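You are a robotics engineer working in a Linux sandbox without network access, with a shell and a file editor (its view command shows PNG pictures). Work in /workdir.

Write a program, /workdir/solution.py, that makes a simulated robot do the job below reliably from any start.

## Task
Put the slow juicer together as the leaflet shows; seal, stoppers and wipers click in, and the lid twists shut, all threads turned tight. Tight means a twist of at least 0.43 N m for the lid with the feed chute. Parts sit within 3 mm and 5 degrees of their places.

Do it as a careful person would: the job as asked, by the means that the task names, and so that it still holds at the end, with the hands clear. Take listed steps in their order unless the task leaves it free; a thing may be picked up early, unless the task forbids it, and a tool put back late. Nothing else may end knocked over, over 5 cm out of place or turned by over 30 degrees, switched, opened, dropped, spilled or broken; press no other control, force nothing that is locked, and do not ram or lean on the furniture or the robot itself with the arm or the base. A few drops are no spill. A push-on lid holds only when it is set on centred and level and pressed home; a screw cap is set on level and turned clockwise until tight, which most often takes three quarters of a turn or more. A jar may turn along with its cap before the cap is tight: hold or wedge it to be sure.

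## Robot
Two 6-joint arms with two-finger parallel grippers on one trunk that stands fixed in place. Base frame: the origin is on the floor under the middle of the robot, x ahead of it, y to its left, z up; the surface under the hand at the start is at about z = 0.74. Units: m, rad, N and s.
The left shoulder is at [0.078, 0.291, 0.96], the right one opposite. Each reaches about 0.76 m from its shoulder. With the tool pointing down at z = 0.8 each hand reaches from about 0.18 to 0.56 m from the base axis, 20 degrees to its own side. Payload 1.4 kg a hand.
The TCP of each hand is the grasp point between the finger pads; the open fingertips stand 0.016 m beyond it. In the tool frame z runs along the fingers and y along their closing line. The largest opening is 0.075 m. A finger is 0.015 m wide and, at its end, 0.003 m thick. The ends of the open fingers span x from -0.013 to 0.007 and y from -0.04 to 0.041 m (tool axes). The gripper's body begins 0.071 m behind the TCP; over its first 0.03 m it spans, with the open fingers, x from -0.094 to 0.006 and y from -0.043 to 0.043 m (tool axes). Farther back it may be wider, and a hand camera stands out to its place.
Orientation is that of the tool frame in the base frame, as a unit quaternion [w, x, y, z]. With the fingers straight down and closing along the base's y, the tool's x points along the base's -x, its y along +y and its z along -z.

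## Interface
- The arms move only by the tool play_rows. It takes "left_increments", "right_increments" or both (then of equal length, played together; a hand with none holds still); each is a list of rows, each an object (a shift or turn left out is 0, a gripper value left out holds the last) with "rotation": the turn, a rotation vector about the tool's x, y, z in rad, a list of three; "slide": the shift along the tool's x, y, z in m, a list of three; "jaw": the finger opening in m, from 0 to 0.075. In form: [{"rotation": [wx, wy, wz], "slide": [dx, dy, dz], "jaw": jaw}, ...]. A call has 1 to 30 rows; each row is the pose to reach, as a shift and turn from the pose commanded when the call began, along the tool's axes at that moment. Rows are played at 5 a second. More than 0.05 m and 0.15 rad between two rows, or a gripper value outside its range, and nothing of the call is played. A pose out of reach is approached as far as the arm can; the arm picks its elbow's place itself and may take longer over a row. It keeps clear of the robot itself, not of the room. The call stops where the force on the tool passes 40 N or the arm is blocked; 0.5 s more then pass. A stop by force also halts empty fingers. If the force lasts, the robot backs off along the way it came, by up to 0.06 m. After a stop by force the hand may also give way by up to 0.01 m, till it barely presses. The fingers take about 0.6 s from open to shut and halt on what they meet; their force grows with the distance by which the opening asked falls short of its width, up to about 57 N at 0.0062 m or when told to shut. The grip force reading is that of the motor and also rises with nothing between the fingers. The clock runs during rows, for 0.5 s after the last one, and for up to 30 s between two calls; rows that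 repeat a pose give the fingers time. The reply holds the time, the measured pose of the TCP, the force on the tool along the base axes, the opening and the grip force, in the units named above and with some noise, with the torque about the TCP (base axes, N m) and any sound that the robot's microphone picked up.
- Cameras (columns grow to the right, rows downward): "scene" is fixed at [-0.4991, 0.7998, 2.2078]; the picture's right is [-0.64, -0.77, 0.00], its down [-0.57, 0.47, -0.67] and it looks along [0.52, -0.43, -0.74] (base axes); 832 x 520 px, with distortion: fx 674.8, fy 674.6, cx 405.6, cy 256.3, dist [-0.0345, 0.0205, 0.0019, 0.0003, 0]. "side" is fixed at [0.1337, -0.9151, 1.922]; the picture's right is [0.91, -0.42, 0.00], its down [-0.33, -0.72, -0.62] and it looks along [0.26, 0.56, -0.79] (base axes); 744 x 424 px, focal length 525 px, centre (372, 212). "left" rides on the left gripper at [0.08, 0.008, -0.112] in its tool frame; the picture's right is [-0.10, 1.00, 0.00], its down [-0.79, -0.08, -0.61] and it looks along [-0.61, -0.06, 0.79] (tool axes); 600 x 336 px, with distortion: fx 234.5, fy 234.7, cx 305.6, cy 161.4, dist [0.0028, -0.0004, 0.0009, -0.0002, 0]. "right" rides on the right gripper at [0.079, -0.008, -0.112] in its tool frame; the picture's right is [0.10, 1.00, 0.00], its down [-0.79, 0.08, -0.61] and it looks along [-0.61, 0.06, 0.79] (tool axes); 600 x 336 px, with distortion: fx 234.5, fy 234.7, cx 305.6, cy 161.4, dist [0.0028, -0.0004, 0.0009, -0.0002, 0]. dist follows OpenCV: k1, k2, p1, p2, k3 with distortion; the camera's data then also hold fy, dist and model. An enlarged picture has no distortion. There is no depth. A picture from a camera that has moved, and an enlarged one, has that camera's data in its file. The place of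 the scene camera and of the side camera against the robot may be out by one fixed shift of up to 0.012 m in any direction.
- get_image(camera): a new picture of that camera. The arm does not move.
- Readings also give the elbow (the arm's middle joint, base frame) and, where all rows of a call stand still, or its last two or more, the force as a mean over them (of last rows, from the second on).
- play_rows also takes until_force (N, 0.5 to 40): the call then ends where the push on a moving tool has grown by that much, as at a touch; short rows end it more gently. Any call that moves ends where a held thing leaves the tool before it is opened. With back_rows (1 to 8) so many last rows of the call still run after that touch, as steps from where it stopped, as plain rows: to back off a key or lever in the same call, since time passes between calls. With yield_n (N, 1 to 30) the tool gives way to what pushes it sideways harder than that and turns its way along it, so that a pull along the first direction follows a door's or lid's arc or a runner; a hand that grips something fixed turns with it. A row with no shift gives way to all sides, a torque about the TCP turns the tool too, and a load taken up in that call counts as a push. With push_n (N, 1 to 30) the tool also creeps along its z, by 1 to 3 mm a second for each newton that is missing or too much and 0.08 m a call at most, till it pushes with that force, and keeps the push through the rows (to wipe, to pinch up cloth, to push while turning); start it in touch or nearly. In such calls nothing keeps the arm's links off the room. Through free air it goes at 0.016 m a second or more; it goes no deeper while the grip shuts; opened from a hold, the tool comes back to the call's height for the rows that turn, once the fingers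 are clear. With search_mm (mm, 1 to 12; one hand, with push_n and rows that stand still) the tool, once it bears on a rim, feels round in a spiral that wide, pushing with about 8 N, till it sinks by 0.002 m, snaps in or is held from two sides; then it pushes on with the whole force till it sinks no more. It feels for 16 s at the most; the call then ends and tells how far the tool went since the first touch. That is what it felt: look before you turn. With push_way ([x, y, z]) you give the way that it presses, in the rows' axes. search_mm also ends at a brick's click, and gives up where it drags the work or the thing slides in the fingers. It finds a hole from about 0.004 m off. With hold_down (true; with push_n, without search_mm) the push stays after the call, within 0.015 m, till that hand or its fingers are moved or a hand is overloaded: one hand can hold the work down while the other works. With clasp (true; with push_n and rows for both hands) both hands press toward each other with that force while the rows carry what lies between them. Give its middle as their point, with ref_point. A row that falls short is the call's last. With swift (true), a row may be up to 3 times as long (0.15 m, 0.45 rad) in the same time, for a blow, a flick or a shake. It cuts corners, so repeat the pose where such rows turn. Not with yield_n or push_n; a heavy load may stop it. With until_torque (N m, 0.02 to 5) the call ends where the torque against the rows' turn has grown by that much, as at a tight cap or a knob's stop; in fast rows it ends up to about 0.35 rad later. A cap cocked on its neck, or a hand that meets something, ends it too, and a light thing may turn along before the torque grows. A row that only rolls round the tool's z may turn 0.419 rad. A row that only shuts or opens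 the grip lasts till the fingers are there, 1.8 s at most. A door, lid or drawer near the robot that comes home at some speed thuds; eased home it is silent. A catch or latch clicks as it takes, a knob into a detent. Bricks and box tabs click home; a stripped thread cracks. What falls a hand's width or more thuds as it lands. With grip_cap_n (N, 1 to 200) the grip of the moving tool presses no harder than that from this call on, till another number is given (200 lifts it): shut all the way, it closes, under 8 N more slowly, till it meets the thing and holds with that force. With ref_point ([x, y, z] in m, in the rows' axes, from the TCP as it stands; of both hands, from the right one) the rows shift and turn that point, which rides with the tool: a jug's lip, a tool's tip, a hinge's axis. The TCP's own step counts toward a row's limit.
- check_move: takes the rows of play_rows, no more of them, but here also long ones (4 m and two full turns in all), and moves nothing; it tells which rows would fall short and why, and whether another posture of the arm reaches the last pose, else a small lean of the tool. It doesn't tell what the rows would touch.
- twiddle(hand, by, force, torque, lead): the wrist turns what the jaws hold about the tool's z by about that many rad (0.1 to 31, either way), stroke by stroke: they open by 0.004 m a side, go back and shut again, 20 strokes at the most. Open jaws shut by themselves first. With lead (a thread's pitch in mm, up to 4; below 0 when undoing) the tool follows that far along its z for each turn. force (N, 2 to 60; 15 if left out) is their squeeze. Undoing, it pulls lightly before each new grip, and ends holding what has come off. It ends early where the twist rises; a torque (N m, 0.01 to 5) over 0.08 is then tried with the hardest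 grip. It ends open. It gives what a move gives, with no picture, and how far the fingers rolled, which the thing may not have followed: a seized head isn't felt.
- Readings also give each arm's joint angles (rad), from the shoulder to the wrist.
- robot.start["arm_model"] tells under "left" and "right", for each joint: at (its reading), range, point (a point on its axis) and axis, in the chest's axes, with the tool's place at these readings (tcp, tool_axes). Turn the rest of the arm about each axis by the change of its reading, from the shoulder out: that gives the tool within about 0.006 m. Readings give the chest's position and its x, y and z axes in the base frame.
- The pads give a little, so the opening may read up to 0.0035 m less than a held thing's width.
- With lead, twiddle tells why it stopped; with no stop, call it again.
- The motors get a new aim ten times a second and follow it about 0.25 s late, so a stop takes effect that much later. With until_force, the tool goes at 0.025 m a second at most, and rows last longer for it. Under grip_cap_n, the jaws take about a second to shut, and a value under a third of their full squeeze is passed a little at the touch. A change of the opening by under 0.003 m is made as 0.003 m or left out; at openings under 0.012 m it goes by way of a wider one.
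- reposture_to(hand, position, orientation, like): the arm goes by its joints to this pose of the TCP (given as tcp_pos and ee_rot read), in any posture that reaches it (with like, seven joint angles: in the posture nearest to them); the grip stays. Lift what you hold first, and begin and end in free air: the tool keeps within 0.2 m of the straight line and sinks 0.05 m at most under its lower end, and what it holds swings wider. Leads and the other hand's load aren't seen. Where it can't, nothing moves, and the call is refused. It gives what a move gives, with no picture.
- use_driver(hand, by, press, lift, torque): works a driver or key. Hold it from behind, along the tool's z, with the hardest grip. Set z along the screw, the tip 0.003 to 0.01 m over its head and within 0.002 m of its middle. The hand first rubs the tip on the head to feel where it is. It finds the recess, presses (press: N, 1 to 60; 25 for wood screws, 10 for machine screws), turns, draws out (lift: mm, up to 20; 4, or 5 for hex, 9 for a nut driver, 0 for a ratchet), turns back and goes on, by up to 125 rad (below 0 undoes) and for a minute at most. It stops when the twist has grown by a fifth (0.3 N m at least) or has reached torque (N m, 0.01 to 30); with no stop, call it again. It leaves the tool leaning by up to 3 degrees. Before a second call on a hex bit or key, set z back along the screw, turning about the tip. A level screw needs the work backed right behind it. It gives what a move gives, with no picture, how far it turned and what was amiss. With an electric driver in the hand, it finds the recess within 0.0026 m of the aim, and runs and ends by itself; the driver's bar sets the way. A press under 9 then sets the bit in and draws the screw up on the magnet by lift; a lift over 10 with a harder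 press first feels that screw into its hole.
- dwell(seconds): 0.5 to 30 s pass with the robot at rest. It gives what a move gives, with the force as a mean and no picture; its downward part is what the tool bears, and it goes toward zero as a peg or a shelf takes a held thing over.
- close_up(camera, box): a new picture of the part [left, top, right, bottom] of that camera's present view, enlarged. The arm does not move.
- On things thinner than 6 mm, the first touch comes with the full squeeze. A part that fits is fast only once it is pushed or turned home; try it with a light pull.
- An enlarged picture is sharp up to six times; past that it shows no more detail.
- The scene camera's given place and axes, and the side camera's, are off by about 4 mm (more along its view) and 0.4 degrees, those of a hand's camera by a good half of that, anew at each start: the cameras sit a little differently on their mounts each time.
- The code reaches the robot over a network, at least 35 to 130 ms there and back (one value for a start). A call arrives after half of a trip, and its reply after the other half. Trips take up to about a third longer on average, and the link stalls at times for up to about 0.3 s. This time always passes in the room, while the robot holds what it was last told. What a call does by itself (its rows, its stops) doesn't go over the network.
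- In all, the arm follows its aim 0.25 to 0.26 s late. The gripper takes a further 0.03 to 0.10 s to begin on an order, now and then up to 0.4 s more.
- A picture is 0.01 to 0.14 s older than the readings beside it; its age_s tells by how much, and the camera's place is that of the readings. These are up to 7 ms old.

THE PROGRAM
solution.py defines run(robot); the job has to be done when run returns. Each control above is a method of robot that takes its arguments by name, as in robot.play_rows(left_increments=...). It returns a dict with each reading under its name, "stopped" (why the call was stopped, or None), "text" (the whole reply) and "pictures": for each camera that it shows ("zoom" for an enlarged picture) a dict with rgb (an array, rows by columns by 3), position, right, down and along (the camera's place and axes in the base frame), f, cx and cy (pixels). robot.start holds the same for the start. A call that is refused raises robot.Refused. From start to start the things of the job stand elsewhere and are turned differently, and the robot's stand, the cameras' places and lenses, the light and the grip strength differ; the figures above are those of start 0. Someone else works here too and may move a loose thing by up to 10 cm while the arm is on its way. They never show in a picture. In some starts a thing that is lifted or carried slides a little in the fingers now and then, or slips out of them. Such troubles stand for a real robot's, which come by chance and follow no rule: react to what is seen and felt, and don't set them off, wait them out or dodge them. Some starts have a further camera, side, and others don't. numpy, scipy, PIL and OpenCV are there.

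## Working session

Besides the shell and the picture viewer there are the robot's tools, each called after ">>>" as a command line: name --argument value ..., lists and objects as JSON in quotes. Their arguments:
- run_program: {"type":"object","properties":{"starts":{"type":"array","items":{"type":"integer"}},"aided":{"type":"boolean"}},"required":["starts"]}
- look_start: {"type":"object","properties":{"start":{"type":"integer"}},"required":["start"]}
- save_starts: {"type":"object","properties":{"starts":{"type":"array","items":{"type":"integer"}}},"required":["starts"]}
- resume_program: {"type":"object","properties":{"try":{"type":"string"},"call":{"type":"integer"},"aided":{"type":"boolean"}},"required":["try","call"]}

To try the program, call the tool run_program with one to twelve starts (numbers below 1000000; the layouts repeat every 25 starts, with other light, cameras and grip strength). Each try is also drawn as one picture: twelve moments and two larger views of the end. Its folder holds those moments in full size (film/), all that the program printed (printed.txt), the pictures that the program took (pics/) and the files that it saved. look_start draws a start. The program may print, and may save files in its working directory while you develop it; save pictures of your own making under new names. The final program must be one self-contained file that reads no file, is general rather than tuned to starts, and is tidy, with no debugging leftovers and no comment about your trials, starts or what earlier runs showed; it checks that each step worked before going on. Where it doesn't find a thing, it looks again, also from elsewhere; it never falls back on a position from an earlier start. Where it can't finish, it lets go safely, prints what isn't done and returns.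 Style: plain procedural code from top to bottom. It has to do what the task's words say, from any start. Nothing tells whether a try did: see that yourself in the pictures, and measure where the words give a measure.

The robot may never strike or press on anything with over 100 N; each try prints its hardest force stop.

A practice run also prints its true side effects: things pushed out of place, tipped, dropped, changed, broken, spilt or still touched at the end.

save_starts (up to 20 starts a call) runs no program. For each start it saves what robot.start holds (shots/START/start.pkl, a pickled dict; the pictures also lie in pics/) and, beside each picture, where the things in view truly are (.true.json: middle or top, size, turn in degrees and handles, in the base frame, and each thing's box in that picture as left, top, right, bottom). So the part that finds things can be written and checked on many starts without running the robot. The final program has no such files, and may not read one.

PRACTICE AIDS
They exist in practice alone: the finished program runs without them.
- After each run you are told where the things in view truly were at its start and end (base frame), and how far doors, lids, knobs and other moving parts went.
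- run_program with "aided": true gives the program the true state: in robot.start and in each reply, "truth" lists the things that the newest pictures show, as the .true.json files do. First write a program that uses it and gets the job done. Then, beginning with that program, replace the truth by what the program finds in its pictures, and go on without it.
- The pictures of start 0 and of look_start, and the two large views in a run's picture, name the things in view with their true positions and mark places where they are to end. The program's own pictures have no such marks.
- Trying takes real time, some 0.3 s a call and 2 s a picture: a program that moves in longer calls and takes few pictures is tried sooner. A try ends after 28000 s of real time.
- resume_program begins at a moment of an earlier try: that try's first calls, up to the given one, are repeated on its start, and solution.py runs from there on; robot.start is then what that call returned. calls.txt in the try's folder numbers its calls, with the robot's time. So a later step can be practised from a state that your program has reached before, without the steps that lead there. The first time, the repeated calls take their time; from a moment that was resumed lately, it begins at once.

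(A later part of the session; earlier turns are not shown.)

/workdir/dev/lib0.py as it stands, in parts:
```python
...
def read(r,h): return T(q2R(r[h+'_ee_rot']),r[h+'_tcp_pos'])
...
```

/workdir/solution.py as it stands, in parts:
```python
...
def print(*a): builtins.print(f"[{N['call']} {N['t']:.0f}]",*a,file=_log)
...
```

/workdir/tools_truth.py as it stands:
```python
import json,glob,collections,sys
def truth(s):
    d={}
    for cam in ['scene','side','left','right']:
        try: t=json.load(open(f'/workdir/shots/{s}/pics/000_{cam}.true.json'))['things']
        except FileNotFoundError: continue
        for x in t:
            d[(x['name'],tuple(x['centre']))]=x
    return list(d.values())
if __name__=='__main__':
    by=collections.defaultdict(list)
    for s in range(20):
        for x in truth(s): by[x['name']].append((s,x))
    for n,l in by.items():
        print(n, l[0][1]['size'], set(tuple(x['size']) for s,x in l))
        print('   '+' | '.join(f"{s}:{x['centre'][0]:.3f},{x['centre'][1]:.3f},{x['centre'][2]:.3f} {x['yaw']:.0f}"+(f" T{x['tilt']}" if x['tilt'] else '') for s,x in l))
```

```bash
cd /workdir && ls && cat build.sh && wc -l src/*.py && ./build.sh && wc -l solution.py && python3 -c "import ast;ast.parse(open('solution.py').read());print('ok')"
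```

```text
__pycache__
bs.sh
build.sh
ck
dev
lg.sh
lg2.sh
mk.sh
mont.py
old
ov.py
pics
runs
seg.sh
shots
solution.py
src
start0
tf.sh
tl.sh
tools_truth.py
tours
v
#!/bin/sh
cd /workdir
if [ -n "$1" ]; then cat src/*.py dev/harness.py dev/$1.py > solution.py; else cat src/*.py | grep -v '#DBG' > solution.py; fi
python3 -m py_compile solution.py
    99 src/00_head.py
   163 src/10_solids.py
    84 src/20_parts.py
    99 src/25_robot.py
   175 src/30_state.py
   225 src/35_fit.py
   374 src/40_plan.py
   204 src/45_move.py
   179 src/50_look.py
   336 src/55_find.py
   193 src/60_hold.py
   172 src/65_base.py
   196 src/70_seat.py
    87 src/75_press.py
    66 src/80_twist.py
    80 src/90_run.py
  2732 total
2698 solution.py
ok
```

```bash
cd /workdir && cat src/40_plan.py
```

```text
# ---------------------------------------------------------------- room to move, and ways to hold a part

# name -> what it goes on, its place there, and at what heights above that (mm) its way in begins,
# becomes narrow, and the part can be let go
SEATS = {
    'brush': ('base', (76, -52, 10), 30, 30, 0),
    'cup': ('base', (128, 0, 10), 4, 3.5, 0.5),
    'beaker': ('base', (-128, 0, 10), 4, 3.5, 0.5),
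    'sieve': ('beaker', (0, 0, 75), 20, 8, 6),
    'drum': ('base', (0, 0, 140), 34, 13.7, 0),
    'seal': ('drum', (0, 0, 0.2), 76, 15, 4),
    'juice stopper': ('drum', (-96, 0, 34), 36, 12, 4),
    'pulp stopper': ('drum', (96, 0, 34), 36, 12, 4),
    'frame': ('drum', (0, 0, 15), 61, 61, 14),
    'wiper 1': ('frame', (53.2, 0, 5), 56, 37.4, 16),
    'wiper 2': ('frame', (-53.2, 0, 5), 56, 37.4, 16),
    'strainer': ('drum', (0, 0, 15), 61, 8, 3),
    'auger': ('drum', (0, 0, 25), 51, 9, 0),
    'lid': ('drum', (0, 0, 64), 12, 12, 6),
    'funnel': ('lid', (0, 0, 63), 12, 12, 0),
    'pusher': ('funnel', (0, 0, -46.8), 83, 61.8, 0),
}
HEADINGS = np.arange(0, 360, 10)
ACROSS = [angle for angle in HEADINGS if abs(wrap(angle, 180)) <= 30]
# name -> faces to pinch: radius and height of their top edge, thickness, slope, depth of the grip, headings
PINCHES = {
    'brush': [(0, top, 11.8, 0, 16, np.roll(HEADINGS, -9)) for top in (60, 106)],
    'cup': [(36.6, 105, 2.5, 0, 20, HEADINGS)],
    'beaker': [(36.6, 95, 2.5, 0, 20, HEADINGS)],
    'sieve': [(36, 28.8, 10, 0, 10, HEADINGS)],
    'drum': [(62, 76, 4, 0, 22, HEADINGS)],
    'seal': [(0, 25, 42, 0, 8.5, HEADINGS)],
    'juice stopper': [(0, 25.7, 25, 0, 12, HEADINGS), (7.5, 12.85, 25.7, 90, 7, HEADINGS), (0, 0, 15, 180, 10, HEADINGS)],
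    'pulp stopper': [(0, 25.7, 29.6, 0, 12, HEADINGS), (9.7, 12.85, 25.7, 90, 8, HEADINGS), (0, 0, 19.4, 180, 10, HEADINGS)],
    'frame': [(49.4, 45, 2.5, 0, 9, [a for a in HEADINGS if 40 <= a % 180 <= 140])],
    'wiper 1': [(0, 54, 4.4, 0, 14, (0, 180)), (0, 54, 11.6, 0, 14, (90, 270))],
    'strainer': [(45.4, 58, 4, 0, 9, HEADINGS)],
    'auger': [(0, 50, 15.6, 0, 14, HEADINGS)],
    'lid': [(0, 75, 44.8, 0, 35, HEADINGS)],
    'funnel': [(44.7, 36, 2.7, 41, 17, HEADINGS)],
    'pusher': [(0, 98, 27.8, 0, 14, HEADINGS), (0, 20, 36, 180, 20, HEADINGS)],
    'base': [(59.8, 150, 4.4, 3, 8.5, HEADINGS)],
}
PINCHES['wiper 2'] = PINCHES['wiper 1']
# slender parts -> how far the fingertips may pass their axis when they lie flat
SLENDER = {'brush': 4 * MM, 'wiper 1': 1.3 * MM, 'wiper 2': 1.3 * MM}
# after how many degrees a part looks as in the leaflet again (all others are round), and after how many it fits again
LOOKS = {'brush': 360, 'drum': 360, 'frame': 180, 'wiper 1': 180, 'wiper 2': 180}
FITS = LOOKS | {'brush': 10}
LIE_DOWN = ('seal', 'juice stopper', 'pulp stopper', 'pusher')
FAR = 0.02
SPARE = 5 * MM
TRIED = []   # the grips of the present step: part, hand and tool pose
HAND_BALLS = np.array([(-44, 0, -170, 50), (-44, 0, -125, 50), (-44, 0, -85, 50), (40, 0, -125, 25), (85, 0, -120, 32)]) * MM


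def thin_out(points, spacing):
    return points[np.unique((points / spacing).round(), axis=0, return_index=True)[1]]


def hand_cloud():
    """Points on the hand: place, the share of the opening that moves them, and the room that they want."""
    rows = []
    for side, part in FINGERS.items():
        points = np.vstack([skin(s, 2.5 * MM) for s in part['solids']])
        for chosen, spacing, room in ((points[:, 2] > -0.015, 4, 0), (points[:, 2] <= -0.015, 10, 2)):
            rows += [(*p, side / 2, room * MM) for p in thin_out(points[chosen], spacing * MM)]
    rows += [(*p, 0, 7 * MM) for part in (PALM, LENS) for p in thin_out(part['skin'], 0.022)]
    return np.array(rows)


CLOUD = hand_cloud()
TIPS = np.array([(x, 0, 13.8) for x in (-5.8, 6.3)]) * MM


def hand_points(opening):
    return CLOUD[:, :3] + np.outer(CLOUD[:, 3] * opening, Y)


def make_grips(name, pinches):
    """The ways to hold a part, by kind and heading: tool poses in its frame, each kind's thickness, tilt and cost."""
    around = np.array([standing(None, angle * DEG) for angle in HEADINGS])
    found = []
    for radius, top, width, slope, depth, headings in pinches:
        pad = np.array([(x, 0, z) for z in np.arange(13.8, -40 if radius else 1, -1.5)
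                        for x in np.arange(6.2, -18.7 + 0.93 * z if radius else -6, -1.5)]) * MM
        for tilt, flip in itertools.product(np.arange(-80, 81, 5) * DEG, (0, np.pi) if radius else (0,)):
            leaning = turn(-tilt * Y) @ np.diag([-1.0, 1, -1])
            face = pad @ leaning.T
            low = face[:, 2].min() + depth * MM
            middles = [face[face[:, 2] < low, 0].mean()]
            if name in SLENDER and abs(tilt) > 0.6 and width > 10:
                middles.append(np.sign(tilt) * ((np.sign(tilt) * face[:, 0]).max() - SLENDER[name]))
            for extra, x in enumerate(middles):
                tools = (around @ pose(turn(slope * DEG * Y), [radius * MM, 0, top * MM])
                         @ standing(None, np.pi / 2 + flip) @ pose(leaning, [-x, 0, -low]))
                points = apply(tools[HEADINGS == headings[0]][0], hand_points((width + 5) * MM))
                if (distance(PARTS[name], points) > CLOUD[:, 4] - 0.5 * MM).all():
                    found.append((tools, np.isin(HEADINGS, headings), width * MM, tilt, 0.15 * tilt ** 2 + 1.5 * extra))
    return dict(zip(('tool', 'valid', 'width', 'tilt', 'cost'), map(np.array, zip(*found))))


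GRIPS = {name: make_grips(name, pinches) for name, pinches in PINCHES.items()}
TOUCHES = {name: make_grips(name, [(0, top, opening, 0, 0.1, headings)]) for name, top, opening, headings in (
    ('seal', 25, 24, HEADINGS), ('juice stopper', 25.7, 0, HEADINGS), ('pulp stopper', 25.7, 0, HEADINGS),
    ('wiper 1', 54, 0, ACROSS), ('wiper 2', 54, 0, ACROSS))}


def gaps_to(part, m, points, room):
    """The gaps between points that want some room and a part at pose m, up to FAR."""
    p = apply(inverse(m), points)
    near = np.flatnonzero((np.abs(p - part['box'][0]) < part['box'][1] + FAR).all(1))
    gaps = np.full(len(points), FAR)
    gaps[near] = np.minimum(FAR, distance(part, p[near]) - room[near])
    return gaps


def held_by(hand):
    return next((name for name in PARTS if PARENT.get(name) == hand), None)


def other(hand):
    return HANDS[hand == 'left']


def obstacles(skip=()):
    """The parts that no hand holds, each with its pose; those to skip are left out with all that sits on them."""
    return [(PARTS[name], where(name)) for name in PLACE if name in PARTS and {*skip, *ARMS}.isdisjoint(chain(name))]


def whole_arm(hand, q):
    tool = tool_at(hand, q)
    return hand_solids(tool, OPENING[hand]) + [(LENS, tool)] + arm_solids(hand, q)


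def arm_balls(hand, q):
    """Balls that wrap an arm from its elbow to its wrist: their middles and radii."""
    frames = links(hand, np.asarray(q))
    forearm = np.linspace(frames[2][..., :3, 3], frames[3][..., :3, 3], 6, axis=-2)
    return np.concatenate([forearm, carried(frames[3], [(-0.06, 0, 0.07), WRIST])], -2), np.r_[[0.055] * 6, 0.05, 0.045]


def balls(hand, q, laden=True):
    """The same, together with those round the hand and its load."""
    load, (centres, radii) = laden and held_by(hand), arm_balls(hand, q)
    on_tool = [*HAND_BALLS, (0, 0, 0, 0.015 + OPENING[hand] / 2), (-0.02, 0, -0.04, 0.035 + 0.4 * OPENING[hand])]
    on_tool = np.array(on_tool + ([(*apply(PLACE[load], pivot(load)), PARTS[load]['radius'])] if load else []))
    return np.concatenate([centres, carried(links(hand, np.asarray(q))[-1], on_tool[:, :3])], -2), np.r_[radii, on_tool[:, 3]]


def apart(left, right):
    """The gap between the two arms at their readings; stacks of them are broadcast."""
    (a, own), (b, others) = balls('left', left), balls('right', right)
    return (norm(a[..., None, :] - b[..., None, :, :]) - own[:, None] - others).min((-2, -1))


def gap_to_other(hand, way, others):
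    """The gap between the two arms at each of one arm's readings, with the other at any of its own."""
    return apart(*[np.array(way)[:, None], np.array(others)][::SIDE[hand]]).min(1)


def gaps_of(poses, points, room, things):
    """The least gap, at each of the poses, between points that ride on it and the things."""
    points = carried(poses, points).reshape(-1, 3)
    room = np.tile(room, len(poses))
    centre, half = (points.max(0) + points.min(0)) / 2, np.ptp(points, axis=0) / 2
    gaps = np.minimum(FAR, points[:, 2] - room - TABLE)
    for part, m in things:
        if (np.abs(apply(m, part['middle']) - centre) < half + part['radius'] + FAR).all():
            gaps = np.minimum(gaps, gaps_to(part, m, points, room + 5 * MM * (part is TRUNK)))
    return gaps.reshape(len(poses), -1).min(1)


def clearance(tools, opening, things, load=None):
    """The least gap, at each pose, between the hand with its load and the things, the mats and the trunk."""
    points, room = hand_points(opening), CLOUD[:, 4]
    if load:
        more = apply(PLACE[load], thin_out(PARTS[load]['skin'], 0.01))
        points, room = np.vstack([points, more]), np.r_[room, np.zeros(len(more))]
    return gaps_of(np.array(tools), points, room, things + [(TRUNK, np.eye(4))])


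def trunk_room(hand, q):
    """By how much the gap between an arm and the trunk is wider than the robot wants it."""
    centres, radii = balls(hand, q, laden=False)
    return (distance(TRUNK, centres.reshape(-1, 3)).reshape(centres.shape[:-1]) - radii).min(-1) - 0.01


def arm_room(hand, way, things):
    """The least gap, at each reading, between the arm from its elbow to its wrist and the things or the trunk."""
    centres, radii = arm_balls(hand, way)
    gaps = [(distance(part, apply(inverse(m), centres.reshape(-1, 3))).reshape(len(way), -1) - radii).min(1)
            for part, m in things if apply(m, part['middle'])[2] + part['radius'] > centres[..., 2].min() - 0.08]
    return np.min(gaps + [trunk_room(hand, way)], 0)


def way_out(tools):
    """The direction in which open fingers leave a part: as nearly upward as their faces allow."""
    across = tools[..., :3, 1]
    return unit(Z - across * across[..., 2:])


def along(tools, direction, lengths):
    out = np.repeat(tools[..., None, :, :], len(lengths), -3)
    out[..., :3, 3] += np.asarray(direction)[..., None, :] * np.array(lengths)[:, None]
    return out


def effort(hand, ways, least=0.09):
    """How awkward each row of tool poses is for the arm; infinite where one is out of reach."""
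    q = angles_for(hand, ways)
    margin = slack(q).min(-1)
    strain = 0.05 / np.maximum(margin, least)
    return np.where(margin > least, strain + 3 * strain ** 2 + 0.25 * (q[..., 4] ** 2).max(-1), np.inf)


def least_gap(name):
    """The room that the fingers need at a part; at a slender one they may graze what it lies on."""
    return -0.5 * MM if name in SLENDER else 0.7 * MM


def grip_costs(name, m, rise):
    """The cost, for each hand, of each grip on a part at pose m that is to be lifted by rise."""
    grips = GRIPS[name]
    tools = m @ grips['tool']
    usable = grips['valid'] & (np.abs(tools[..., 2, 1]) < (0.75 if name == 'funnel' else 0.45))
    usable &= (tools[..., 2, 2] < 0) & (carried(tools, TIPS)[..., 2].min(-1) > floor_under(m[:3, 3]) + least_gap(name))
    tools = tools[usable]
    ways = np.concatenate([along(tools, way_out(tools), [0, 0.05]), along(tools, Z, [rise])], -3)
    costs = np.full((2, *usable.shape), np.inf)
    costs[:, usable] = [effort(hand, ways) + 0.3 * np.arccos(-tools[:, 2, 2].clip(-1, 1)) ** 2
                        + 3 * max(-SIDE[hand] * m[1, 3] - 0.1, 0) for hand in HANDS]
    return costs


def tried_before(name, hand, tools):
    """How much each tool pose resembles the grips on a part that the present step has tried already."""
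    likenesses = [1 - norm(norm((tools - tool)[..., :3, :] * [1, 1, 1, 30])) for *who, tool in TRIED if who == [name, hand]]
    return np.clip(likenesses + [0 * tools[..., 0, 0]], 0, 1).sum(0)


def crowding(hand, tool, opening, things, least=0.7 * MM):
    """What the lack of room for the open hand costs."""
    gap = min(clearance(along(tool, way_out(tool), [0, 0.012, 0.03, 0.05]), opening, things).min(),
              arm_room(hand, [angles_for(hand, tool)], things)[0] - 3 * MM)
    return 2 * MM / max(gap, 0.5 * MM) - 2 * MM / FAR if gap > least else np.inf


def seat_of(name):
    parent, at, *_ = SEATS[name]
    return where(parent) @ pose(None, np.array(at) * MM)


def way_in(name):
    return np.array(SEATS[name][2:]) * MM


def rest_tilts(name):
    """The tilts at which a part can rest on a level top."""
    points = PARTS[name]['skin']
    side = np.c_[norm(points[:, :2]), points[:, 2] - points[:, 2].mean()]
    profile = np.vstack([side, side * [-1, 1]])
    hull = ConvexHull(profile)
    tilts = [np.arctan2(nr, -nz) for (nr, nz, _), ends in zip(hull.equations, hull.simplices)
             if nr > -1e-6 and np.prod(profile[ends] @ [nz, -nr]) < -MM ** 2]
    return sorted(np.abs(tilts))


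def rests(name):
    """The ways in which a part can rest on the table, the usual one first: for each, its turns about the upright."""
    if name in MATS:
        return [[turn(angle * DEG * Z) for angle in range(-16, 17, 4)]]
    if name == 'base':
        return [[turn(angle * DEG * Z) for angle in range(0, 360, 6)]]
    if name == 'brush':
        tilts = [turn(90 * DEG * Y) @ turn(roll * DEG * Z) for roll in (180, 90, -90, 0)]
    else:
        tilts = [turn(tilt * Y) for tilt in ((0, np.pi / 2) if 'wiper' in name else rest_tilts(name))]
    period = 360 if name == 'auger' else LOOKS.get(name, 1)
    return [[turn(angle * DEG * Z) @ tilt for angle in range(0, period if abs(tilt[2, 2]) > 0.99 else 360, 15)]
            for tilt in tilts]


def floor_under(points, margin=0.0):
    """The height of the table, a mat or the base's plate under each point, with these made wider by a margin."""
    floor = np.full(points.shape[:-1], TABLE)
    for name in (*MATS, 'base'):
        if name in PLACE:
            over = (np.abs(apply(inverse(where(name)), points)[..., :2]) < PARTS[name]['box'][1][:2] + margin).all(-1)
            floor = np.where(over, MAT if name in MATS else where(name)[2, 3] + 9 * MM, floor)
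    return floor


def resting(name, rotation, point):
    """The pose in which a part, so turned, rests with its middle over a point; the brush may lie on its rests."""
    m = pose(rotation, point - rotation @ pivot(name))
    points = apply(m, PARTS[name]['skin'])
    floor = floor_under(points) if name in SEATS else TABLE
    if name == 'brush' and 'right mat' in PLACE:
        stands = apply(where('right mat'), np.c_[STANDS['right mat'], [0, 0]] * MM)
        floor += 7 * MM * (norm((points[:, None] - stands)[..., :2]).min(0) < 0.01).all()
    return shifted(m, (floor - points[:, 2]).max() * Z)


def free_places(name, count):
    """Poses in which a part can be put down on or between the mats, clear of their edges and of all else."""
    points = thin_out(PARTS[name]['skin'], 0.012)
    things = obstacles([name, *MATS]) + [(PARTS[mat]['stands'], where(mat)) for mat in MATS]
    may_stand, may_lie = name not in SLENDER, name in (*LIE_DOWN, *SLENDER) or where(name)[2, 2] < 0.7
    tilts = [turns[0] for turns in rests(name) if (may_stand if turns[0][2, 2] > 0.99 else may_lie and turns[0][2, 2] > -0.7)]
    found = []
    for _ in range(20 * count):
        spot = [apply(where(mat), DICE.uniform(-1, 1, 3) * [0.17, 0.14, 0]) for mat in MATS]
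        rotation = turn(DICE.uniform(0, 2 * np.pi) * Z) @ DICE.choice(tilts)
        m = resting(name, rotation, spot[0] + (spot[1] - spot[0]) * DICE.choice([0, 1, DICE.random()]))
        foot = apply(m, points[(points @ rotation[2]) < (points @ rotation[2]).min() + 0.009])
        if np.ptp([floor_under(foot, margin) for margin in (-0.015, 0.015)]) == 0 and all(
                gaps_to(part, at, apply(m, points), 0 * points[:, 0]).min() >= FAR for part, at in things):
            found.append(m)
        if len(found) == count:
            break
    return found


def cheapest_move(name, symmetry, places=()):
    """The first move of the cheapest chain that brings a part to its seat, by way of any of the places.

    Gives the chain's cost, the hand, the kind and heading of its grip, the part's next pose, and
    whether that is its seat.
    """
    grips, things = GRIPS[name], obstacles([name])
    top, _, low = way_in(name)
    poses = [where(name), shifted(seat_of(name), low * Z), *places]
    costs = np.array([grip_costs(name, m, top + 0.012 - low if k == 1 else 0.045) for k, m in enumerate(poses)])
    costs[0] += [tried_before(name, hand, poses[0] @ grips['tool']) for hand in HANDS]
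    costs = costs.reshape(*costs.shape[:3], -1, symmetry.get(name, 10) // 10)
    alike, checked = costs.min(3), set()
    while True:
        to_go, levels = np.where(np.arange(len(poses)) == 1, 0, np.inf), []
        for _ in range(3 if places else 1):
            setting = alike + to_go[:, None, None, None]
            moves = alike + setting.min(0) + grips['cost'][:, None] + 1
            levels.append((setting, moves))
            to_go = np.where(np.arange(len(poses)) == 1, 0, moves.min((1, 2, 3)))
        if np.isinf(to_go[0]):
            return np.inf, None
        at, holds = 0, []
        for setting, moves in levels[::-1]:
            if at != 1:
                hand, kind, k = np.unravel_index(np.argmin(moves[at]), moves.shape[1:])
                at, here = np.argmin(setting[:, hand, kind, k]), at
                holds += [(place, hand, kind, np.argmin(costs[place, hand, kind, :, k]), k) for place in (here, at)]
        tools = [grips['tool'][kind].reshape(*costs.shape[3:], 4, 4)[j, k] for _, _, kind, j, k in holds]
        if checked.issuperset(holds):
            (_, hand, kind, _, _), place = holds[0], holds[1][0]
            return to_go[0], dict(hand=HANDS[hand], grip=tools[0], width=grips['width'][kind], seat=place == 1,
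                                  goal=poses[place] @ tools[1] @ inverse(tools[0]))
        for hold, tool in zip(holds, tools):
            place, hand, kind, *_ = hold
            if hold not in checked:
                opening = grips['width'][kind] + 2 * (2 * MM if place == 1 else SPARE)
                costs[hold] += crowding(HANDS[hand], poses[place] @ tool, opening, things, least_gap(name))
                alike[place] = costs[place].min(2)
                checked.add(hold)


def next_move(name):
    cost, move = cheapest_move(name, LOOKS)
    print('direct', name, cost)  #DBG
    if cost > 3.5:
        cost, move = cheapest_move(name, FITS, free_places(name, 200))
        print('via', name, cost, move and move['seat'])  #DBG
    return move
```

```bash
cd /workdir && cat src/60_hold.py src/70_seat.py
```

```text
# ---------------------------------------------------------------- taking hold

SQUEEZE = {'seal': 6, 'juice stopper': 15, 'pulp stopper': 15}
WEIGHTS = {'drum': 2.5, 'lid': 1.5, 'cup': 1.0, 'beaker': 1.0, 'auger': 1.0}
OVER_ALL = 0.885   # fingers at this height are above all loose parts
EMPTY = 0.6 * MM


def eyes(hand):
    return [hand + ' camera']


def near(name, point, radius):
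    points = apply(where(name), PARTS[name]['skin'])
    return points[norm(points - point) < radius]


def off_target(hand, goal, point=None):
    """How far a point that rides with the hand is from where it would be with the hand at goal."""
    point = where(hand)[:3, 3] if point is None else point
    return apply(goal @ inverse(where(hand)), point) - point


def backed_off(tool, height):
    return shifted(tool, height * way_out(tool))


def outside(tool, centre):
    """Where a hand waits that shares a part with the other one."""
    return shifted(backed_off(tool, 0.05), 0.3 * (tool[:3, 3] - centre) * [1, 1, 0])


def reach_for(name, grips, opening):
    """Bring fingers round a part; grips give each hand's pose in the part's frame."""
    def goals(height):
        return {hand: backed_off(where(name) @ grip, height) for hand, grip in grips.items()}

    def grip_points():
        return np.array([m[:3, 3] for m in goals(0).values()])

    def inspect():
        views = [(shoot_at(hand + ' camera', name, near(name, m[:3, 3], 0.125)), name) for hand, m in goals(0).items()]
        allow_jolt(views, name, (5, 5, 0.5), (1.5, 1.5, 8))
        if missing(measure(views)[name]) or norm(grip_points() - before).max() > 0.015:
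            raise Setback(f'the {name} is not where it was')

    def miss(height):
        return max(norm(off_target(hand, m)) for hand, m in goals(height).items())

    before = grip_points()
    beside = goals(0.05) if len(grips) == 1 else {hand: outside(m, where(name)[:3, 3]) for hand, m in goals(0).items()}
    for hand, m in beside.items():
        above = shifted(m, max(OVER_ALL - m[2, 3], 0) * Z)
        travel(hand, above if slack(angles_for(hand, above)) > 0.06 else m)
    set_jaws(dict.fromkeys(grips, opening))
    check_table(grips)
    for hand, m in beside.items():
        travel(hand, m)
    loosen(name, (1, 1, 0.3), (0.3, 0.3, 4 if 'wiper' in name else 1))
    inspect()
    for _ in range(3):
        settle(goals(0.026))
        inspect()
        print('above',miss(0.026)/MM)  #DBG
        if miss(0.026) < 2 * MM:
            break
    for _ in range(3):
        settle(goals(0), 0.007)
        print('at',miss(0)/MM)  #DBG
        if miss(0) < 1.5 * MM:
            break


def withdraw(hands, height=0.045):
    follow({hand: straight(hand, backed_off(tool_at(hand, WANT[hand]), height), 0.009) for hand in hands}, tremble=0.7)


def slide_in(hand):
    """By how much a held part may have slid in the fingers."""
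    return (4, 0.5, 4), (2, 10, 2), where(hand)


def pick(hand, name, grip, width):
    """Take a part up, and see how it sits in the fingers."""
    TRIED.append((name, hand, where(name) @ grip))
    FOUND_AT.setdefault(name, where(name))
    reach_for(name, {hand: grip}, width + 2 * SPARE)
    set_jaws({hand: 0.0}, grip_cap_n=SQUEEZE.get(name, 200))
    print('width', width / MM, OPENING[hand] / MM, LINE['reply'][hand + '_gripper_force'])  #DBG
    if not max(width - 6 * MM, EMPTY) < OPENING[hand] < width + 3 * MM:
        raise Setback(f'the fingers did not get hold of the {name}')
    attach(name, hand)
    loosen(name, (0.8, 2, 0.8), 2.5, where(hand))
    LOAD[hand] = WEIGHTS.get(name, 0.3)
    loosen(hand, 0.3 * LOAD[hand], 0.1 * LOAD[hand])
    glide({hand: shifted(tool_at(hand, WANT[hand]), 0.045 * Z)}, 0.008, tremble=0.5)
    if missing(look([name], eyes(hand), jolt=slide_in(hand))) or OPENING[hand] < EMPTY:
        raise Setback(f'the {name} did not come up with the hand')


def let_go(hand, spare=3 * MM):
    """Open the fingers a little, and leave the part."""
    name = held_by(hand)
    attach(name, None)
    LOAD[hand] = 0.0
    follow({hand: [WANT[hand]] * 4}, jaws={hand: OPENING[hand] + 2 * spare})
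    withdraw([hand])


def set_down(hand, name, m):
    """Put a part down at a free place, and see how it has come to rest."""
    travel(hand, shifted(m, 0.04 * Z) @ inverse(PLACE[name]))
    loosen(name, 0.5, 1)
    if missing(look([name], eyes(hand), jolt=slide_in(hand))):
        raise Setback(f'the {name} has slipped in the fingers')
    settle({hand: shifted(m, 4 * MM * Z) @ inverse(PLACE[name])})
    glide({hand: shifted(m, -1.5 * MM * Z) @ inverse(PLACE[name])}, 0.0015, tremble=0.5)
    let_go(hand, SPARE)
    assume(name, m, (3, 3, 1), (5, 5, 10))
    if missing(look([name], eyes(hand))):
        raise Setback(f'the {name} did not stay as it was put down')
    go_home(hand)


def put_aside(hand, shunned=None):
    """Put the held part down at the free place that suits its grip best, away from points that are to be shunned.

    Tells whether there was such a place.
    """
    name, things = held_by(hand), obstacles()
    places = np.reshape(free_places(name, 400) + [FOUND_AT[name]] * (name in SLENDER), (-1, 4, 4))
    tools = places @ inverse(PLACE[name])
    costs = effort(hand, along(tools, Z, [0, 0.05])) + 3 * np.maximum(0.15 - SIDE[hand] * tools[:, 1, 3], 0)
    if shunned is not None:
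        costs += 30 * np.maximum(0.15 - norm(places[:, None, :3, 3] - shunned).min(1), 0)
    for k in np.argsort(costs):
        if costs[k] < np.inf and crowding(hand, tools[k], OPENING[hand] + 2 * SPARE, things) < 0.3:
            set_down(hand, name, places[k])
            return True
    return False


def movable(spared):
    """The loose parts that stand safely wherever they are put, but for those to be spared."""
    return [name for name in SEATS if name in PLACE and name not in (*PARENT, *SLENDER, *spared)]


def make_room(names, points, room):
    """Of those parts that are within some room of the points, move the nearest away. Tells whether there was one."""
    gaps = {name: distance(PARTS[name], apply(inverse(where(name)), points)).min() for name in names}
    for name in sorted((name for name in names if gaps[name] < room), key=gaps.get):
        grips, m, things = GRIPS[name], where(name), obstacles([name])
        costs = grip_costs(name, m, 0.045)
        for side, kind, k in zip(*np.unravel_index(np.argsort(costs, None)[:100], costs.shape)):
            hand, grip, width = HANDS[side], grips['tool'][kind, k], grips['width'][kind]
            if costs[side, kind, k] + crowding(hand, m @ grip, width + 2 * SPARE, things) < 2:
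                print('MAKE ROOM', name, gaps[name] / MM, hand)  #DBG
                pick(hand, name, grip, width)
                if not put_aside(hand, points):
                    set_down(hand, name, m)
                return True
    return False


def hemmed_in(name):
    """Whether it is only other loose parts that keep the hands from a part."""
    others = {each: PLACE.pop(each) for each in movable([name])}
    move = next_move(name)
    PLACE.update(others)
    return move is not None


def review_grip(hand):
    """Find out whether a part is still in the fingers, and how it hangs there."""
    name = held_by(hand)
    if OPENING[hand] < EMPTY:
        LOAD[hand] = 0.0
        return attach(name, None)
    tool, m = where(hand), where(name)
    reach = norm(middle(name) - tool[:3, 3]) + PARTS[name]['radius']
    shots = list(filter(None, (shoot(camera, tool[None, :3, 3], reach) for camera in eyes(hand) + fixed_cameras())))
    offers = []
    for angle in (0, *range(-90, 91, 15)) * (not squashed(name)):
        prior = turned(m, angle * DEG * tool[:3, 1], tool[:3, 3]), (5, 1, 5), (3, 8, 3), tool
        assume(name, *prior)
        merit, result = appraise(name, shots)
        offers.append((merit - 0.0005 * abs(angle), result, prior))
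    if offers:
        print('review', np.array([o[0] for o in offers]))  #DBG
        _, result, prior = max(offers, key=first)
        assume(name, *prior)
        take_over(result)

# ---------------------------------------------------------------- setting a part in its place

RISE = {'seal': 1.5, 'juice stopper': 1.5, 'pulp stopper': 1.5, 'wiper 1': 1.5, 'wiper 2': 1.5, 'lid': 4}


def on_seat(name):
    return inverse(seat_of(name)) @ where(name)


def height_of(name):
    """How far the highest point of a part's foot is above its seat."""
    points = PARTS[name]['skin']
    return apply(on_seat(name), points[points[:, 2] < 0.5 * MM])[:, 2].max()


def over_seat(name, yaw, height, aside=0.0):
    """The pose of the hand that holds a part at some height above its seat."""
    return shifted(seat_of(name) @ standing(height * Z, yaw), aside) @ inverse(PLACE[name])


def watch(hand, name, tools, anew=False):
    """Bring a hand's camera to where it sees a part's foot enter its seat.

    It looks from another side than the working hand at these poses, or, if anew, than it did itself.
    """
    worker, foot = other(hand), PARTS[name]['skin'][PARTS[name]['skin'][:, 2] < 0.03]
    top, gate, _ = way_in(name)
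    points = apply(seat_of(name), np.vstack([thin_out(foot, 0.012) + height * Z for height in (gate, top)]))
    eye = where(hand + ' camera') if anew else tools[0] @ PLACE[worker + ' camera']
    if not aim_camera(hand, points, unit(eye[:3, 3] - points.mean(0)), [angles_for(worker, tool) for tool in tools]):
        go_home(hand)


def look_in(name, cameras, jolt=None):
    """Measure a part together with what it goes on."""
    parent = SEATS[name][0]
    mouth = apply(seat_of(name), way_in(name)[1] * Z)
    points = np.vstack([apply(where(name), PARTS[name]['skin']), near(parent, mouth, 0.04), mouth])
    return look([name, parent], cameras, points, jolt)


def best_yaw(hand, name):
    """The turn in its seat to which the hand can best bring the held part; rather that of the leaflet."""
    top, _, low = way_in(name)
    yaws = np.arange(0, 360, FITS.get(name, 10))
    tools = np.array([over_seat(name, yaw * DEG, low) for yaw in yaws])
    ways = np.concatenate([along(tools, way_out(tools), [0, 0.05]), along(tools, Z, [top + 0.012 - low])], -3)
    costs = effort(hand, ways, 0.03) + 1.5 * (yaws % LOOKS.get(name, 10) > 0)
    for k in np.flatnonzero(costs < np.inf):
        costs[k] += crowding(hand, tools[k], OPENING[hand] + 4 * MM, obstacles(), -1.5 * MM)
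    if costs.min() == np.inf:
        raise Setback(f'the {name} cannot be brought to its place in this grip')
    return yaws[np.argmin(costs)] * DEG


def lower(hand, name, yaw, aside, heights, forces):
    """Lead the held part through some heights over its seat, shaking so that an edge can slip in. Gives its height."""
    way = angles_for(hand, np.array([over_seat(name, yaw, height, aside) for height in heights]))
    if not follow({hand: list(way)}, tremble=0.7, down=forces):
        raise Setback(f'the {name} met something')
    print('  peck', forces[-1], (aside / MM)[:2], 'h', round(height_of(name) / MM, 1), 'off', on_seat(name)[:2, 3] / MM, 'rot', turn_of(on_seat(name) @ standing(None, -yaw)) / DEG)  #DBG
    return height_of(name)


def sink(hand, name, yaw, aside):
    """Follow a part that has entered its way in, never pushing far ahead of it. Gives the height that it reaches."""
    _, gate, low = way_in(name)
    height, stalls = height_of(name), 0
    while height >= low + 1.5 * MM and stalls < 2:
        before, end = height, max(height - np.clip(gate - height, 3 * MM, 14 * MM), low)
        heights = [*np.linspace(before, end, int((before - end) / (4 * MM)) + 2), end, end]
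        height = lower(hand, name, yaw, aside, heights, [1.5 + 2 * stalls])
        stalls = stalls + 1 if height > before - MM else 0
    return height


def insert(hand, name):
    """Bring the held part into its seat, so far that it can be let go."""
    def measure_grip(cameras):
        if missing(look_in(name, cameras, slide_in(hand))) or OPENING[hand] < EMPTY:
            raise Setback(f'the {name} has slipped in the fingers')

    def observe(anew):
        watch(other(hand), name, [over_seat(name, yaw, height) for height in (gate, low, top + 0.03)], anew)

    top, gate, low = way_in(name)
    yaw, cameras = best_yaw(hand, name), eyes(hand) + eyes(other(hand))
    travel(hand, over_seat(name, yaw, top + 0.012))
    observe(False)
    check_table([other(hand)], ['base'])
    loosen(name, 0.5, 1)
    measure_grip(cameras + fixed_cameras())
    drift, ledge = np.zeros(3), gate
    for k in range(32):
        if k % 4 == 0:
            if k:
                loosen(SEATS[name][0], (0.4, 0.4, 0), (0, 0, 2 if 'wiper' in name else 0.2))
            if k in (8, 20):
                observe(True)
                loosen(name, 0.5, 1)
            for _ in range(2):
                settle({hand: over_seat(name, yaw, ledge + 3 * MM)})
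                loosen(name, 0.15, 0.3)
                measure_grip(cameras + fixed_cameras() * (k > 0))
                print('  gate h', round(height_of(name) / MM, 1), 'off', on_seat(name)[:2, 3] / MM, 'rot', turn_of(on_seat(name) @ standing(None, -yaw)) / DEG, 'sd', unsure(name, SEATS[name][0]) / MM)  #DBG
                if norm(on_seat(name)[:2, 3]) < 1.2 * MM:
                    break
        spot = (0.35 * np.sqrt(max(k - 1, 0)) + 0.0015 * k ** 2) * MM * flat(2.4 * k)
        aside = spot - drift
        heights = ledge + np.array([3, 3, 3, 1, -1, -1, -1, -1, -1, -1]) * MM
        height = lower(hand, name, yaw, aside, heights, [0] * 5 + [0.7, 1.4, 2])
        drift = drift + 0.5 * ((where(name) - seat_of(name))[:3, 3] - spot) * [1, 1, 0]
        if height < ledge - 1.5 * MM:
            height = sink(hand, name, yaw, aside)
        if height < low + 1.5 * MM:
            return
        if height < ledge - 5 * MM:
            ledge = height
    raise Setback(f'the {name} does not go in')


def line_up_frame(hand, name):
    """Turn the frame back in line with the spouts, by the wiper that the hand holds in it."""
    for _ in range(3):
        loosen('frame', 0, (0, 0, 1.5))
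        look_in(name, eyes(hand) + eyes(other(hand)))
        back, axis = -wrap(heading(on_seat('frame')[:3, 0]), np.pi) * Z, where('frame')[:3, 3]
        print('  frame askew', round(-back[2] / DEG, 1), 'wiper off', on_seat(name)[:3, 3] / MM)  #DBG
        if norm(back) < 1.5 * DEG:
            return
        put('frame', turned(where('frame'), back, axis))
        glide({hand: turned(tool_at(hand, WANT[hand]), back, axis)}, 0.002, tremble=0.7)


def seated(name, rise):
    """Whether a part is taken to be in its seat, or by no more than rise above it."""
    m, slim = on_seat(name), 1.4 if 'wiper' in name else 1
    return norm(m[:2, 3]) < 3.5 * MM * slim and -8 * MM < m[2, 3] < 3 * MM + rise and m[2, 2] > np.cos(4.5 * DEG * slim)


def take_as_seated(name, height=0.0, give=0.4):
    """Take a part to stand upright in its seat, or some height above it, give or take some mm."""
    yaw = heading(on_seat(name)[:3, 0])
    yaw -= wrap(yaw, np.pi) * ('wiper' in name)
    assume(name, seat_of(name) @ standing(height * Z, yaw), (0.5, 0.5, give), (0.5, 0.5, 1.5))


def check_seat(name, rise):
    """See that a part sits in its place, in doubt also from elsewhere. If it doesn't, it counts as loose again."""
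    points, m = apply(seat_of(name), thin_out(PARTS[name]['skin'], 0.015)), PLACE[name]
    for hand in (None, *HANDS):
        if hand:
            aim_camera(hand, points, unit(where(hand + ' camera')[:3, 3] - points.mean(0)), skip=[name])
        PLACE[name] = m
        take_as_seated(name, np.clip(on_seat(name)[2, 3], 0, rise), 2)
        loosen(name, (0.7, 0.7, 0), 1.2 * ('wiper' not in name))
        support = look_in(name, eyes('left') + eyes('right') + fixed_cameras() * bool(hand), (4, 6))
        print('SET', name, on_seat(name)[:3, 3] / MM, round(angle_between(Z, on_seat(name)[:3, 2]) / DEG, 1), support, seated(name, rise))  #DBG
        if not missing(support) and seated(name, rise):
            return take_as_seated(name, np.clip(on_seat(name)[2, 3], 0, 2 * rise), 0.4 + 0.3 * (rise > 0))
    attach(name, None)
    raise Setback(f'the {name} does not sit in its place')


def fetch(name):
    """Get a part into a hand that can bring it to its seat, if need be by way of other places."""
    for _ in range(4):
        move = next_move(name)
        if not move:
            if hemmed_in(name) and make_room(movable([name]), middle(name)[None], 0.15):
                continue
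            lose(name)
            raise Setback(f'the hands cannot get at the {name}')
        print('PART', name, move['hand'], 'seat', move['seat'], 'tilts', np.array([angle_between(-Z, (m @ move['grip'])[:3, 2]) // DEG for m in (where(name), move['goal'])]), move['goal'][:3, 3], move['goal'][:3, 2])  #DBG
        pick(move['hand'], name, move['grip'], move['width'])
        if move['seat']:
            return
        set_down(move['hand'], name, move['goal'])
    raise Setback(f'no grip brings the {name} to its place')


def set_in(name):
    """Set a part in its place; what has to be pressed or twisted home stays a little above it."""
    rise = RISE.get(name, 0) * MM
    if name not in PARENT:
        fetch(name)
    hand = PARENT[name]
    if hand in HANDS:
        insert(hand, name)
        if SEATS[name][0] == 'frame':
            line_up_frame(hand, name)
        let_go(hand)
        attach(name, SEATS[name][0])
    check_seat(name, rise)
    go_home(*sorted(HANDS, key=lambda each: each != hand))
```

```bash
cd /workdir && cat src/20_parts.py | head -90; cat dev/t_lie.py
```

```text
# ---------------------------------------------------------------- the juicer's parts

def tube(outer, inner, low, high, marks=(1, 1, 1, 1), at=(0, 0)):
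    return lathe(*zip((outer, outer, inner, inner), (low, high, high, low), marks), at=at)


def plug(stem, head, step, height, bore=0):
    return lathe((bore, 0, 0), (stem - 1, 0, 0), (stem, 1, 0), (stem, step, -1), (head, step, 0),
                 (head, height - 1.3, 0), (head - 1.3, height, 0), (bore, height, 1))


def can(height, mark):
    return lathe((0, 0, 0), (37.9, 0, mark), (37.9, height, 1), (35.4, height, 1), (35.4, 3, -1), (0, 3, 0))


def coil(start, end, degrees, wire):
    """A wire wound from one radius and height to another."""
    count = round(degrees / 20) + 1
    rings = [[flat(angle) * (radius + wire * np.cos(a)) + Z * (height + wire * np.sin(a)) for a in np.arange(6) * np.pi / 3]
             for angle, (radius, height) in zip(np.linspace(0, degrees * DEG, count), np.linspace(start, end, count))]
    return [convex(a + b) for a, b in zip(rings, rings[1:])]


def mat(stands):
    """A mat with low stands on it; only these count as hiding other things."""
    board = convex((sx * x, sy * y, z) for x, y in ((200, 146), (191, 155)) for sx in (-1, 1) for sy in (-1, 1)
                   for z in (0, 7.7))
    blocks = [block((x - 11, x + 11), (y - 7, y + 7), (7, 20), -1) for x, y in stands]
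    part = model([board] + blocks, 8)
    return dict(part, stands=dict(part, solids=blocks))


MATS = ('left mat', 'right mat')
STANDS = {'left mat': [(-167, -116), (-167, -61)], 'right mat': [(-171, 118), (-171, 56)]}
# mat -> the parts that come in its stands, and their middle
IN_STANDS = {'left mat': (('wiper 1', 'wiper 2'), (-167, -88.5)), 'right mat': (('brush',), (-171, 68))}
RIM = (-1, 1, 1, -1)
WIPER = [block((-2.2, 2.2), (-5.8, 5.8), (0, 54))]
PARTS = {name: mat(STANDS[name]) for name in MATS} | {
    'base': model([
        block((-174.6, 174.6), (-69.7, 69.7), (-0.8, 9)),
        lathe((0, 8, 0), (66.4, 8, -1), (66.4, 10, 1), (62, 139.9, -1), (62, 140, 1), (62, 150, 1),
              (57.6, 150, 1), (57.6, 140, -1), (5.6, 140, -1), (5.6, 172, 0), (4.5, 174, 0), (0, 174, 0)),
        tube(44, 40.6, 8, 12.5, RIM, (128, 0)), tube(44, 40.6, 8, 12.5, RIM, (-128, 0)),
        tube(10.3, 7, 8, 39.7, RIM, (76, -52)),
        block((6.8, 12.7), (66.3, 75.7), (140, 166)), block((-6.8, -12.7), (66.3, 75.7), (140, 166)),
        block((-12.7, 12.7), (66.3, 75.7), (101, 140)),
        convex((12 * np.cos(a), y, 65.3 + 12 * np.sin(a)) for a in np.arange(12) * np.pi / 6 for y in (-67.2, -64)),
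    ], 4),
    'brush': model([lathe((0, 0, 0), (4.9, 0, 0), (5.9, 1, 0), (5.9, 88, -1), (0, 88, 0)),
                    block((-4, 3), (-5.6, 5.6), (88, 124.5)), block((3, 14), (-5, 5), (92, 123), -1)], 2.5),
    'cup': model([can(105, 0)], 3),
    'beaker': model([can(95, 1)], 3, clear=2),
    'sieve': model([lathe((0, 0, 0), (26.5, 0, 0), (33, 19.9, -1), (41, 19.9, 1), (41, 28.8, 1), (30.9, 28.8, 1),
                          (30.9, 19.9, 1), (24.8, 2.8, 1), (0, 2.8, 0))], 3),
    'drum': model([
        lathe((16.9, 0, 1), (57, 0, -1), (57, 10.3, -1), (64, 10.3, 0), (64, 76, 1), (60, 76, 1), (60, 15, 1),
              (16.9, 15, 1)),
        block((-6, 6), (64, 76), (12.3, 49.7)),
        block((64, 119.6), (-12.8, 12.8), (15, 31)), block((-64, -119.6), (-10.4, 10.4), (15, 31)),
        tube(13.2, 10.3, 31, 45.8, RIM, (96, 0)), tube(11, 8, 31, 45.8, RIM, (-96, 0)),
    ], 3.5, clear=1),
    'seal': model([plug(16.4, 21, 14.8, 25, 7)], 2),
    'juice stopper': model([plug(7.5, 12.45, 12, 25.7)], 1.5),
    'pulp stopper': model([plug(9.7, 14.8, 12, 25.7)], 1.5),
    'frame': model([tube(59, 38.9, 0, 5), tube(50.4, 48.3, 40, 45, (0, 0, 0, 0))] + [
        solid for s in (-1, 1) for solid in (
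            block((48.6 * s, 58 * s), (-9.5, 9.5), (5, 42.3), 1),
            block((50.6 * s, 55.9 * s), (-6.3, 6.3), (42.3, 42.4)),
            block((-4.9, 4.9), (48.6 * s, 51.9 * s), (5, 40)))], 3),
    'wiper 1': model(WIPER, 1.5),
    'wiper 2': model(WIPER, 1.5),
    'strainer': model([lathe((37, 0, 0), (47, 50, -1), (47.4, 50, 1), (47.4, 58, 1), (43.4, 58, 1), (43.4, 50, 1),
                             (35.1, 5, 1), (22.1, 5, 0), (22.1, 0, 0))], 3),
    'auger': model([lathe((0, 0, 0), (29.6, 0, 0), (28.8, 26.3, 1), (22.1, 31.9, -1), (7.8, 34.2, 1), (7.8, 47.8, 0),
                          (6, 50, 1), (0, 50, 0)), *coil((28.2, 4.5), (33.5, 30), 670, 2.85)], 2),
    'lid': model([lathe((68, 0, 0), (68, 15.5, 1), (22.4, 15.5, -1), (22.4, 75, 1), (19.3, 75, 1), (19.3, 12, -1),
                        (64.5, 12, -1), (64.5, 0, -1))], 3.5, clear=1),
    'funnel': model([lathe((27.1, 0, 0), (27.1, 14, -1), (46.5, 36, 1), (42.9, 36, 1), (24.5, 15, 1), (18.9, 15, 1),
                           (18.9, 12, 0), (23.3, 12, -1), (23.3, 0, 0))], 3),
    'pusher': model([lathe((0, 0, 0), (16.5, 0, 0), (18, 1.5, 0), (18, 61.8, -1), (23.5, 61.8, 0), (23.5, 65.7, 1),
                           (9, 65.7, -1), (9, 82.3, -1), (10.9, 82.3, 0), (13.9, 85.3, 0), (13.9, 95, 0),
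                           (10.9, 98, 0), (0, 98, 0))], 2.5),
}
"""planner-only test: each part dropped in each of its rest poses near the base; is there a way to its seat?"""
import builtins,sys
exec(open('/workdir/dev/off.py').read())
say=builtins.print
def print(*a): pass
cks={}
for f in glob.glob('/workdir/ck/*_04[0].pkl')+glob.glob('/workdir/ck/*_036.pkl'):
    cks[(f.split('/')[-1].split('_')[0],pickle.load(open(f,'rb'))['tag'])]=f
tags=[s[0] for s in STEPS]
names=sys.argv[2:] and [a.replace('_',' ') for a in sys.argv[2:]] or [n for n in SEATS if n!='wiper 2']
count=int(sys.argv[1])
for name in names:
    k=[i for i,s in enumerate(STEPS) if name in s][0]
    for rank,rots in enumerate(rests(name)):
        res=[]; rng=np.random.default_rng(5); t=time.time()
        for i in range(count):
            st=['81','82','83','39','57','68','78'][i%7]; load(cks[(st,tags[k-1])]); TRIED.clear()
            m0=where(name); pts=PARTS[name]['skin']
            for _ in range(200):
                p=middle(name)*0+m0[:3,3]+(where('base')[:3,3]-m0[:3,3])*rng.random()+rng.normal(size=3)*0.05
                m=resting(name,turn(rng.uniform(0,6.3)*Z)@rots[0],p)
                if 0.24<p[0]<0.65 and all(gaps_to(a,b,apply(m,pts),0*pts[:,0]).min()>0.003 for a,b in obstacles([name,*MATS])): break
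            put(name,m); cost,move=cheapest_move(name,LOOKS); how='d'
            if cost>3.5: mv=next_move(name); how='x' if not mv else 'd' if mv['seat'] else 'v'
            res.append(how)
        say(f'{name:14} tilt {np.degrees(np.arccos(rots[0][2,2].clip(-1,1))):4.0f}',''.join(res),round((time.time()-t)/count,1),flush=True)
```

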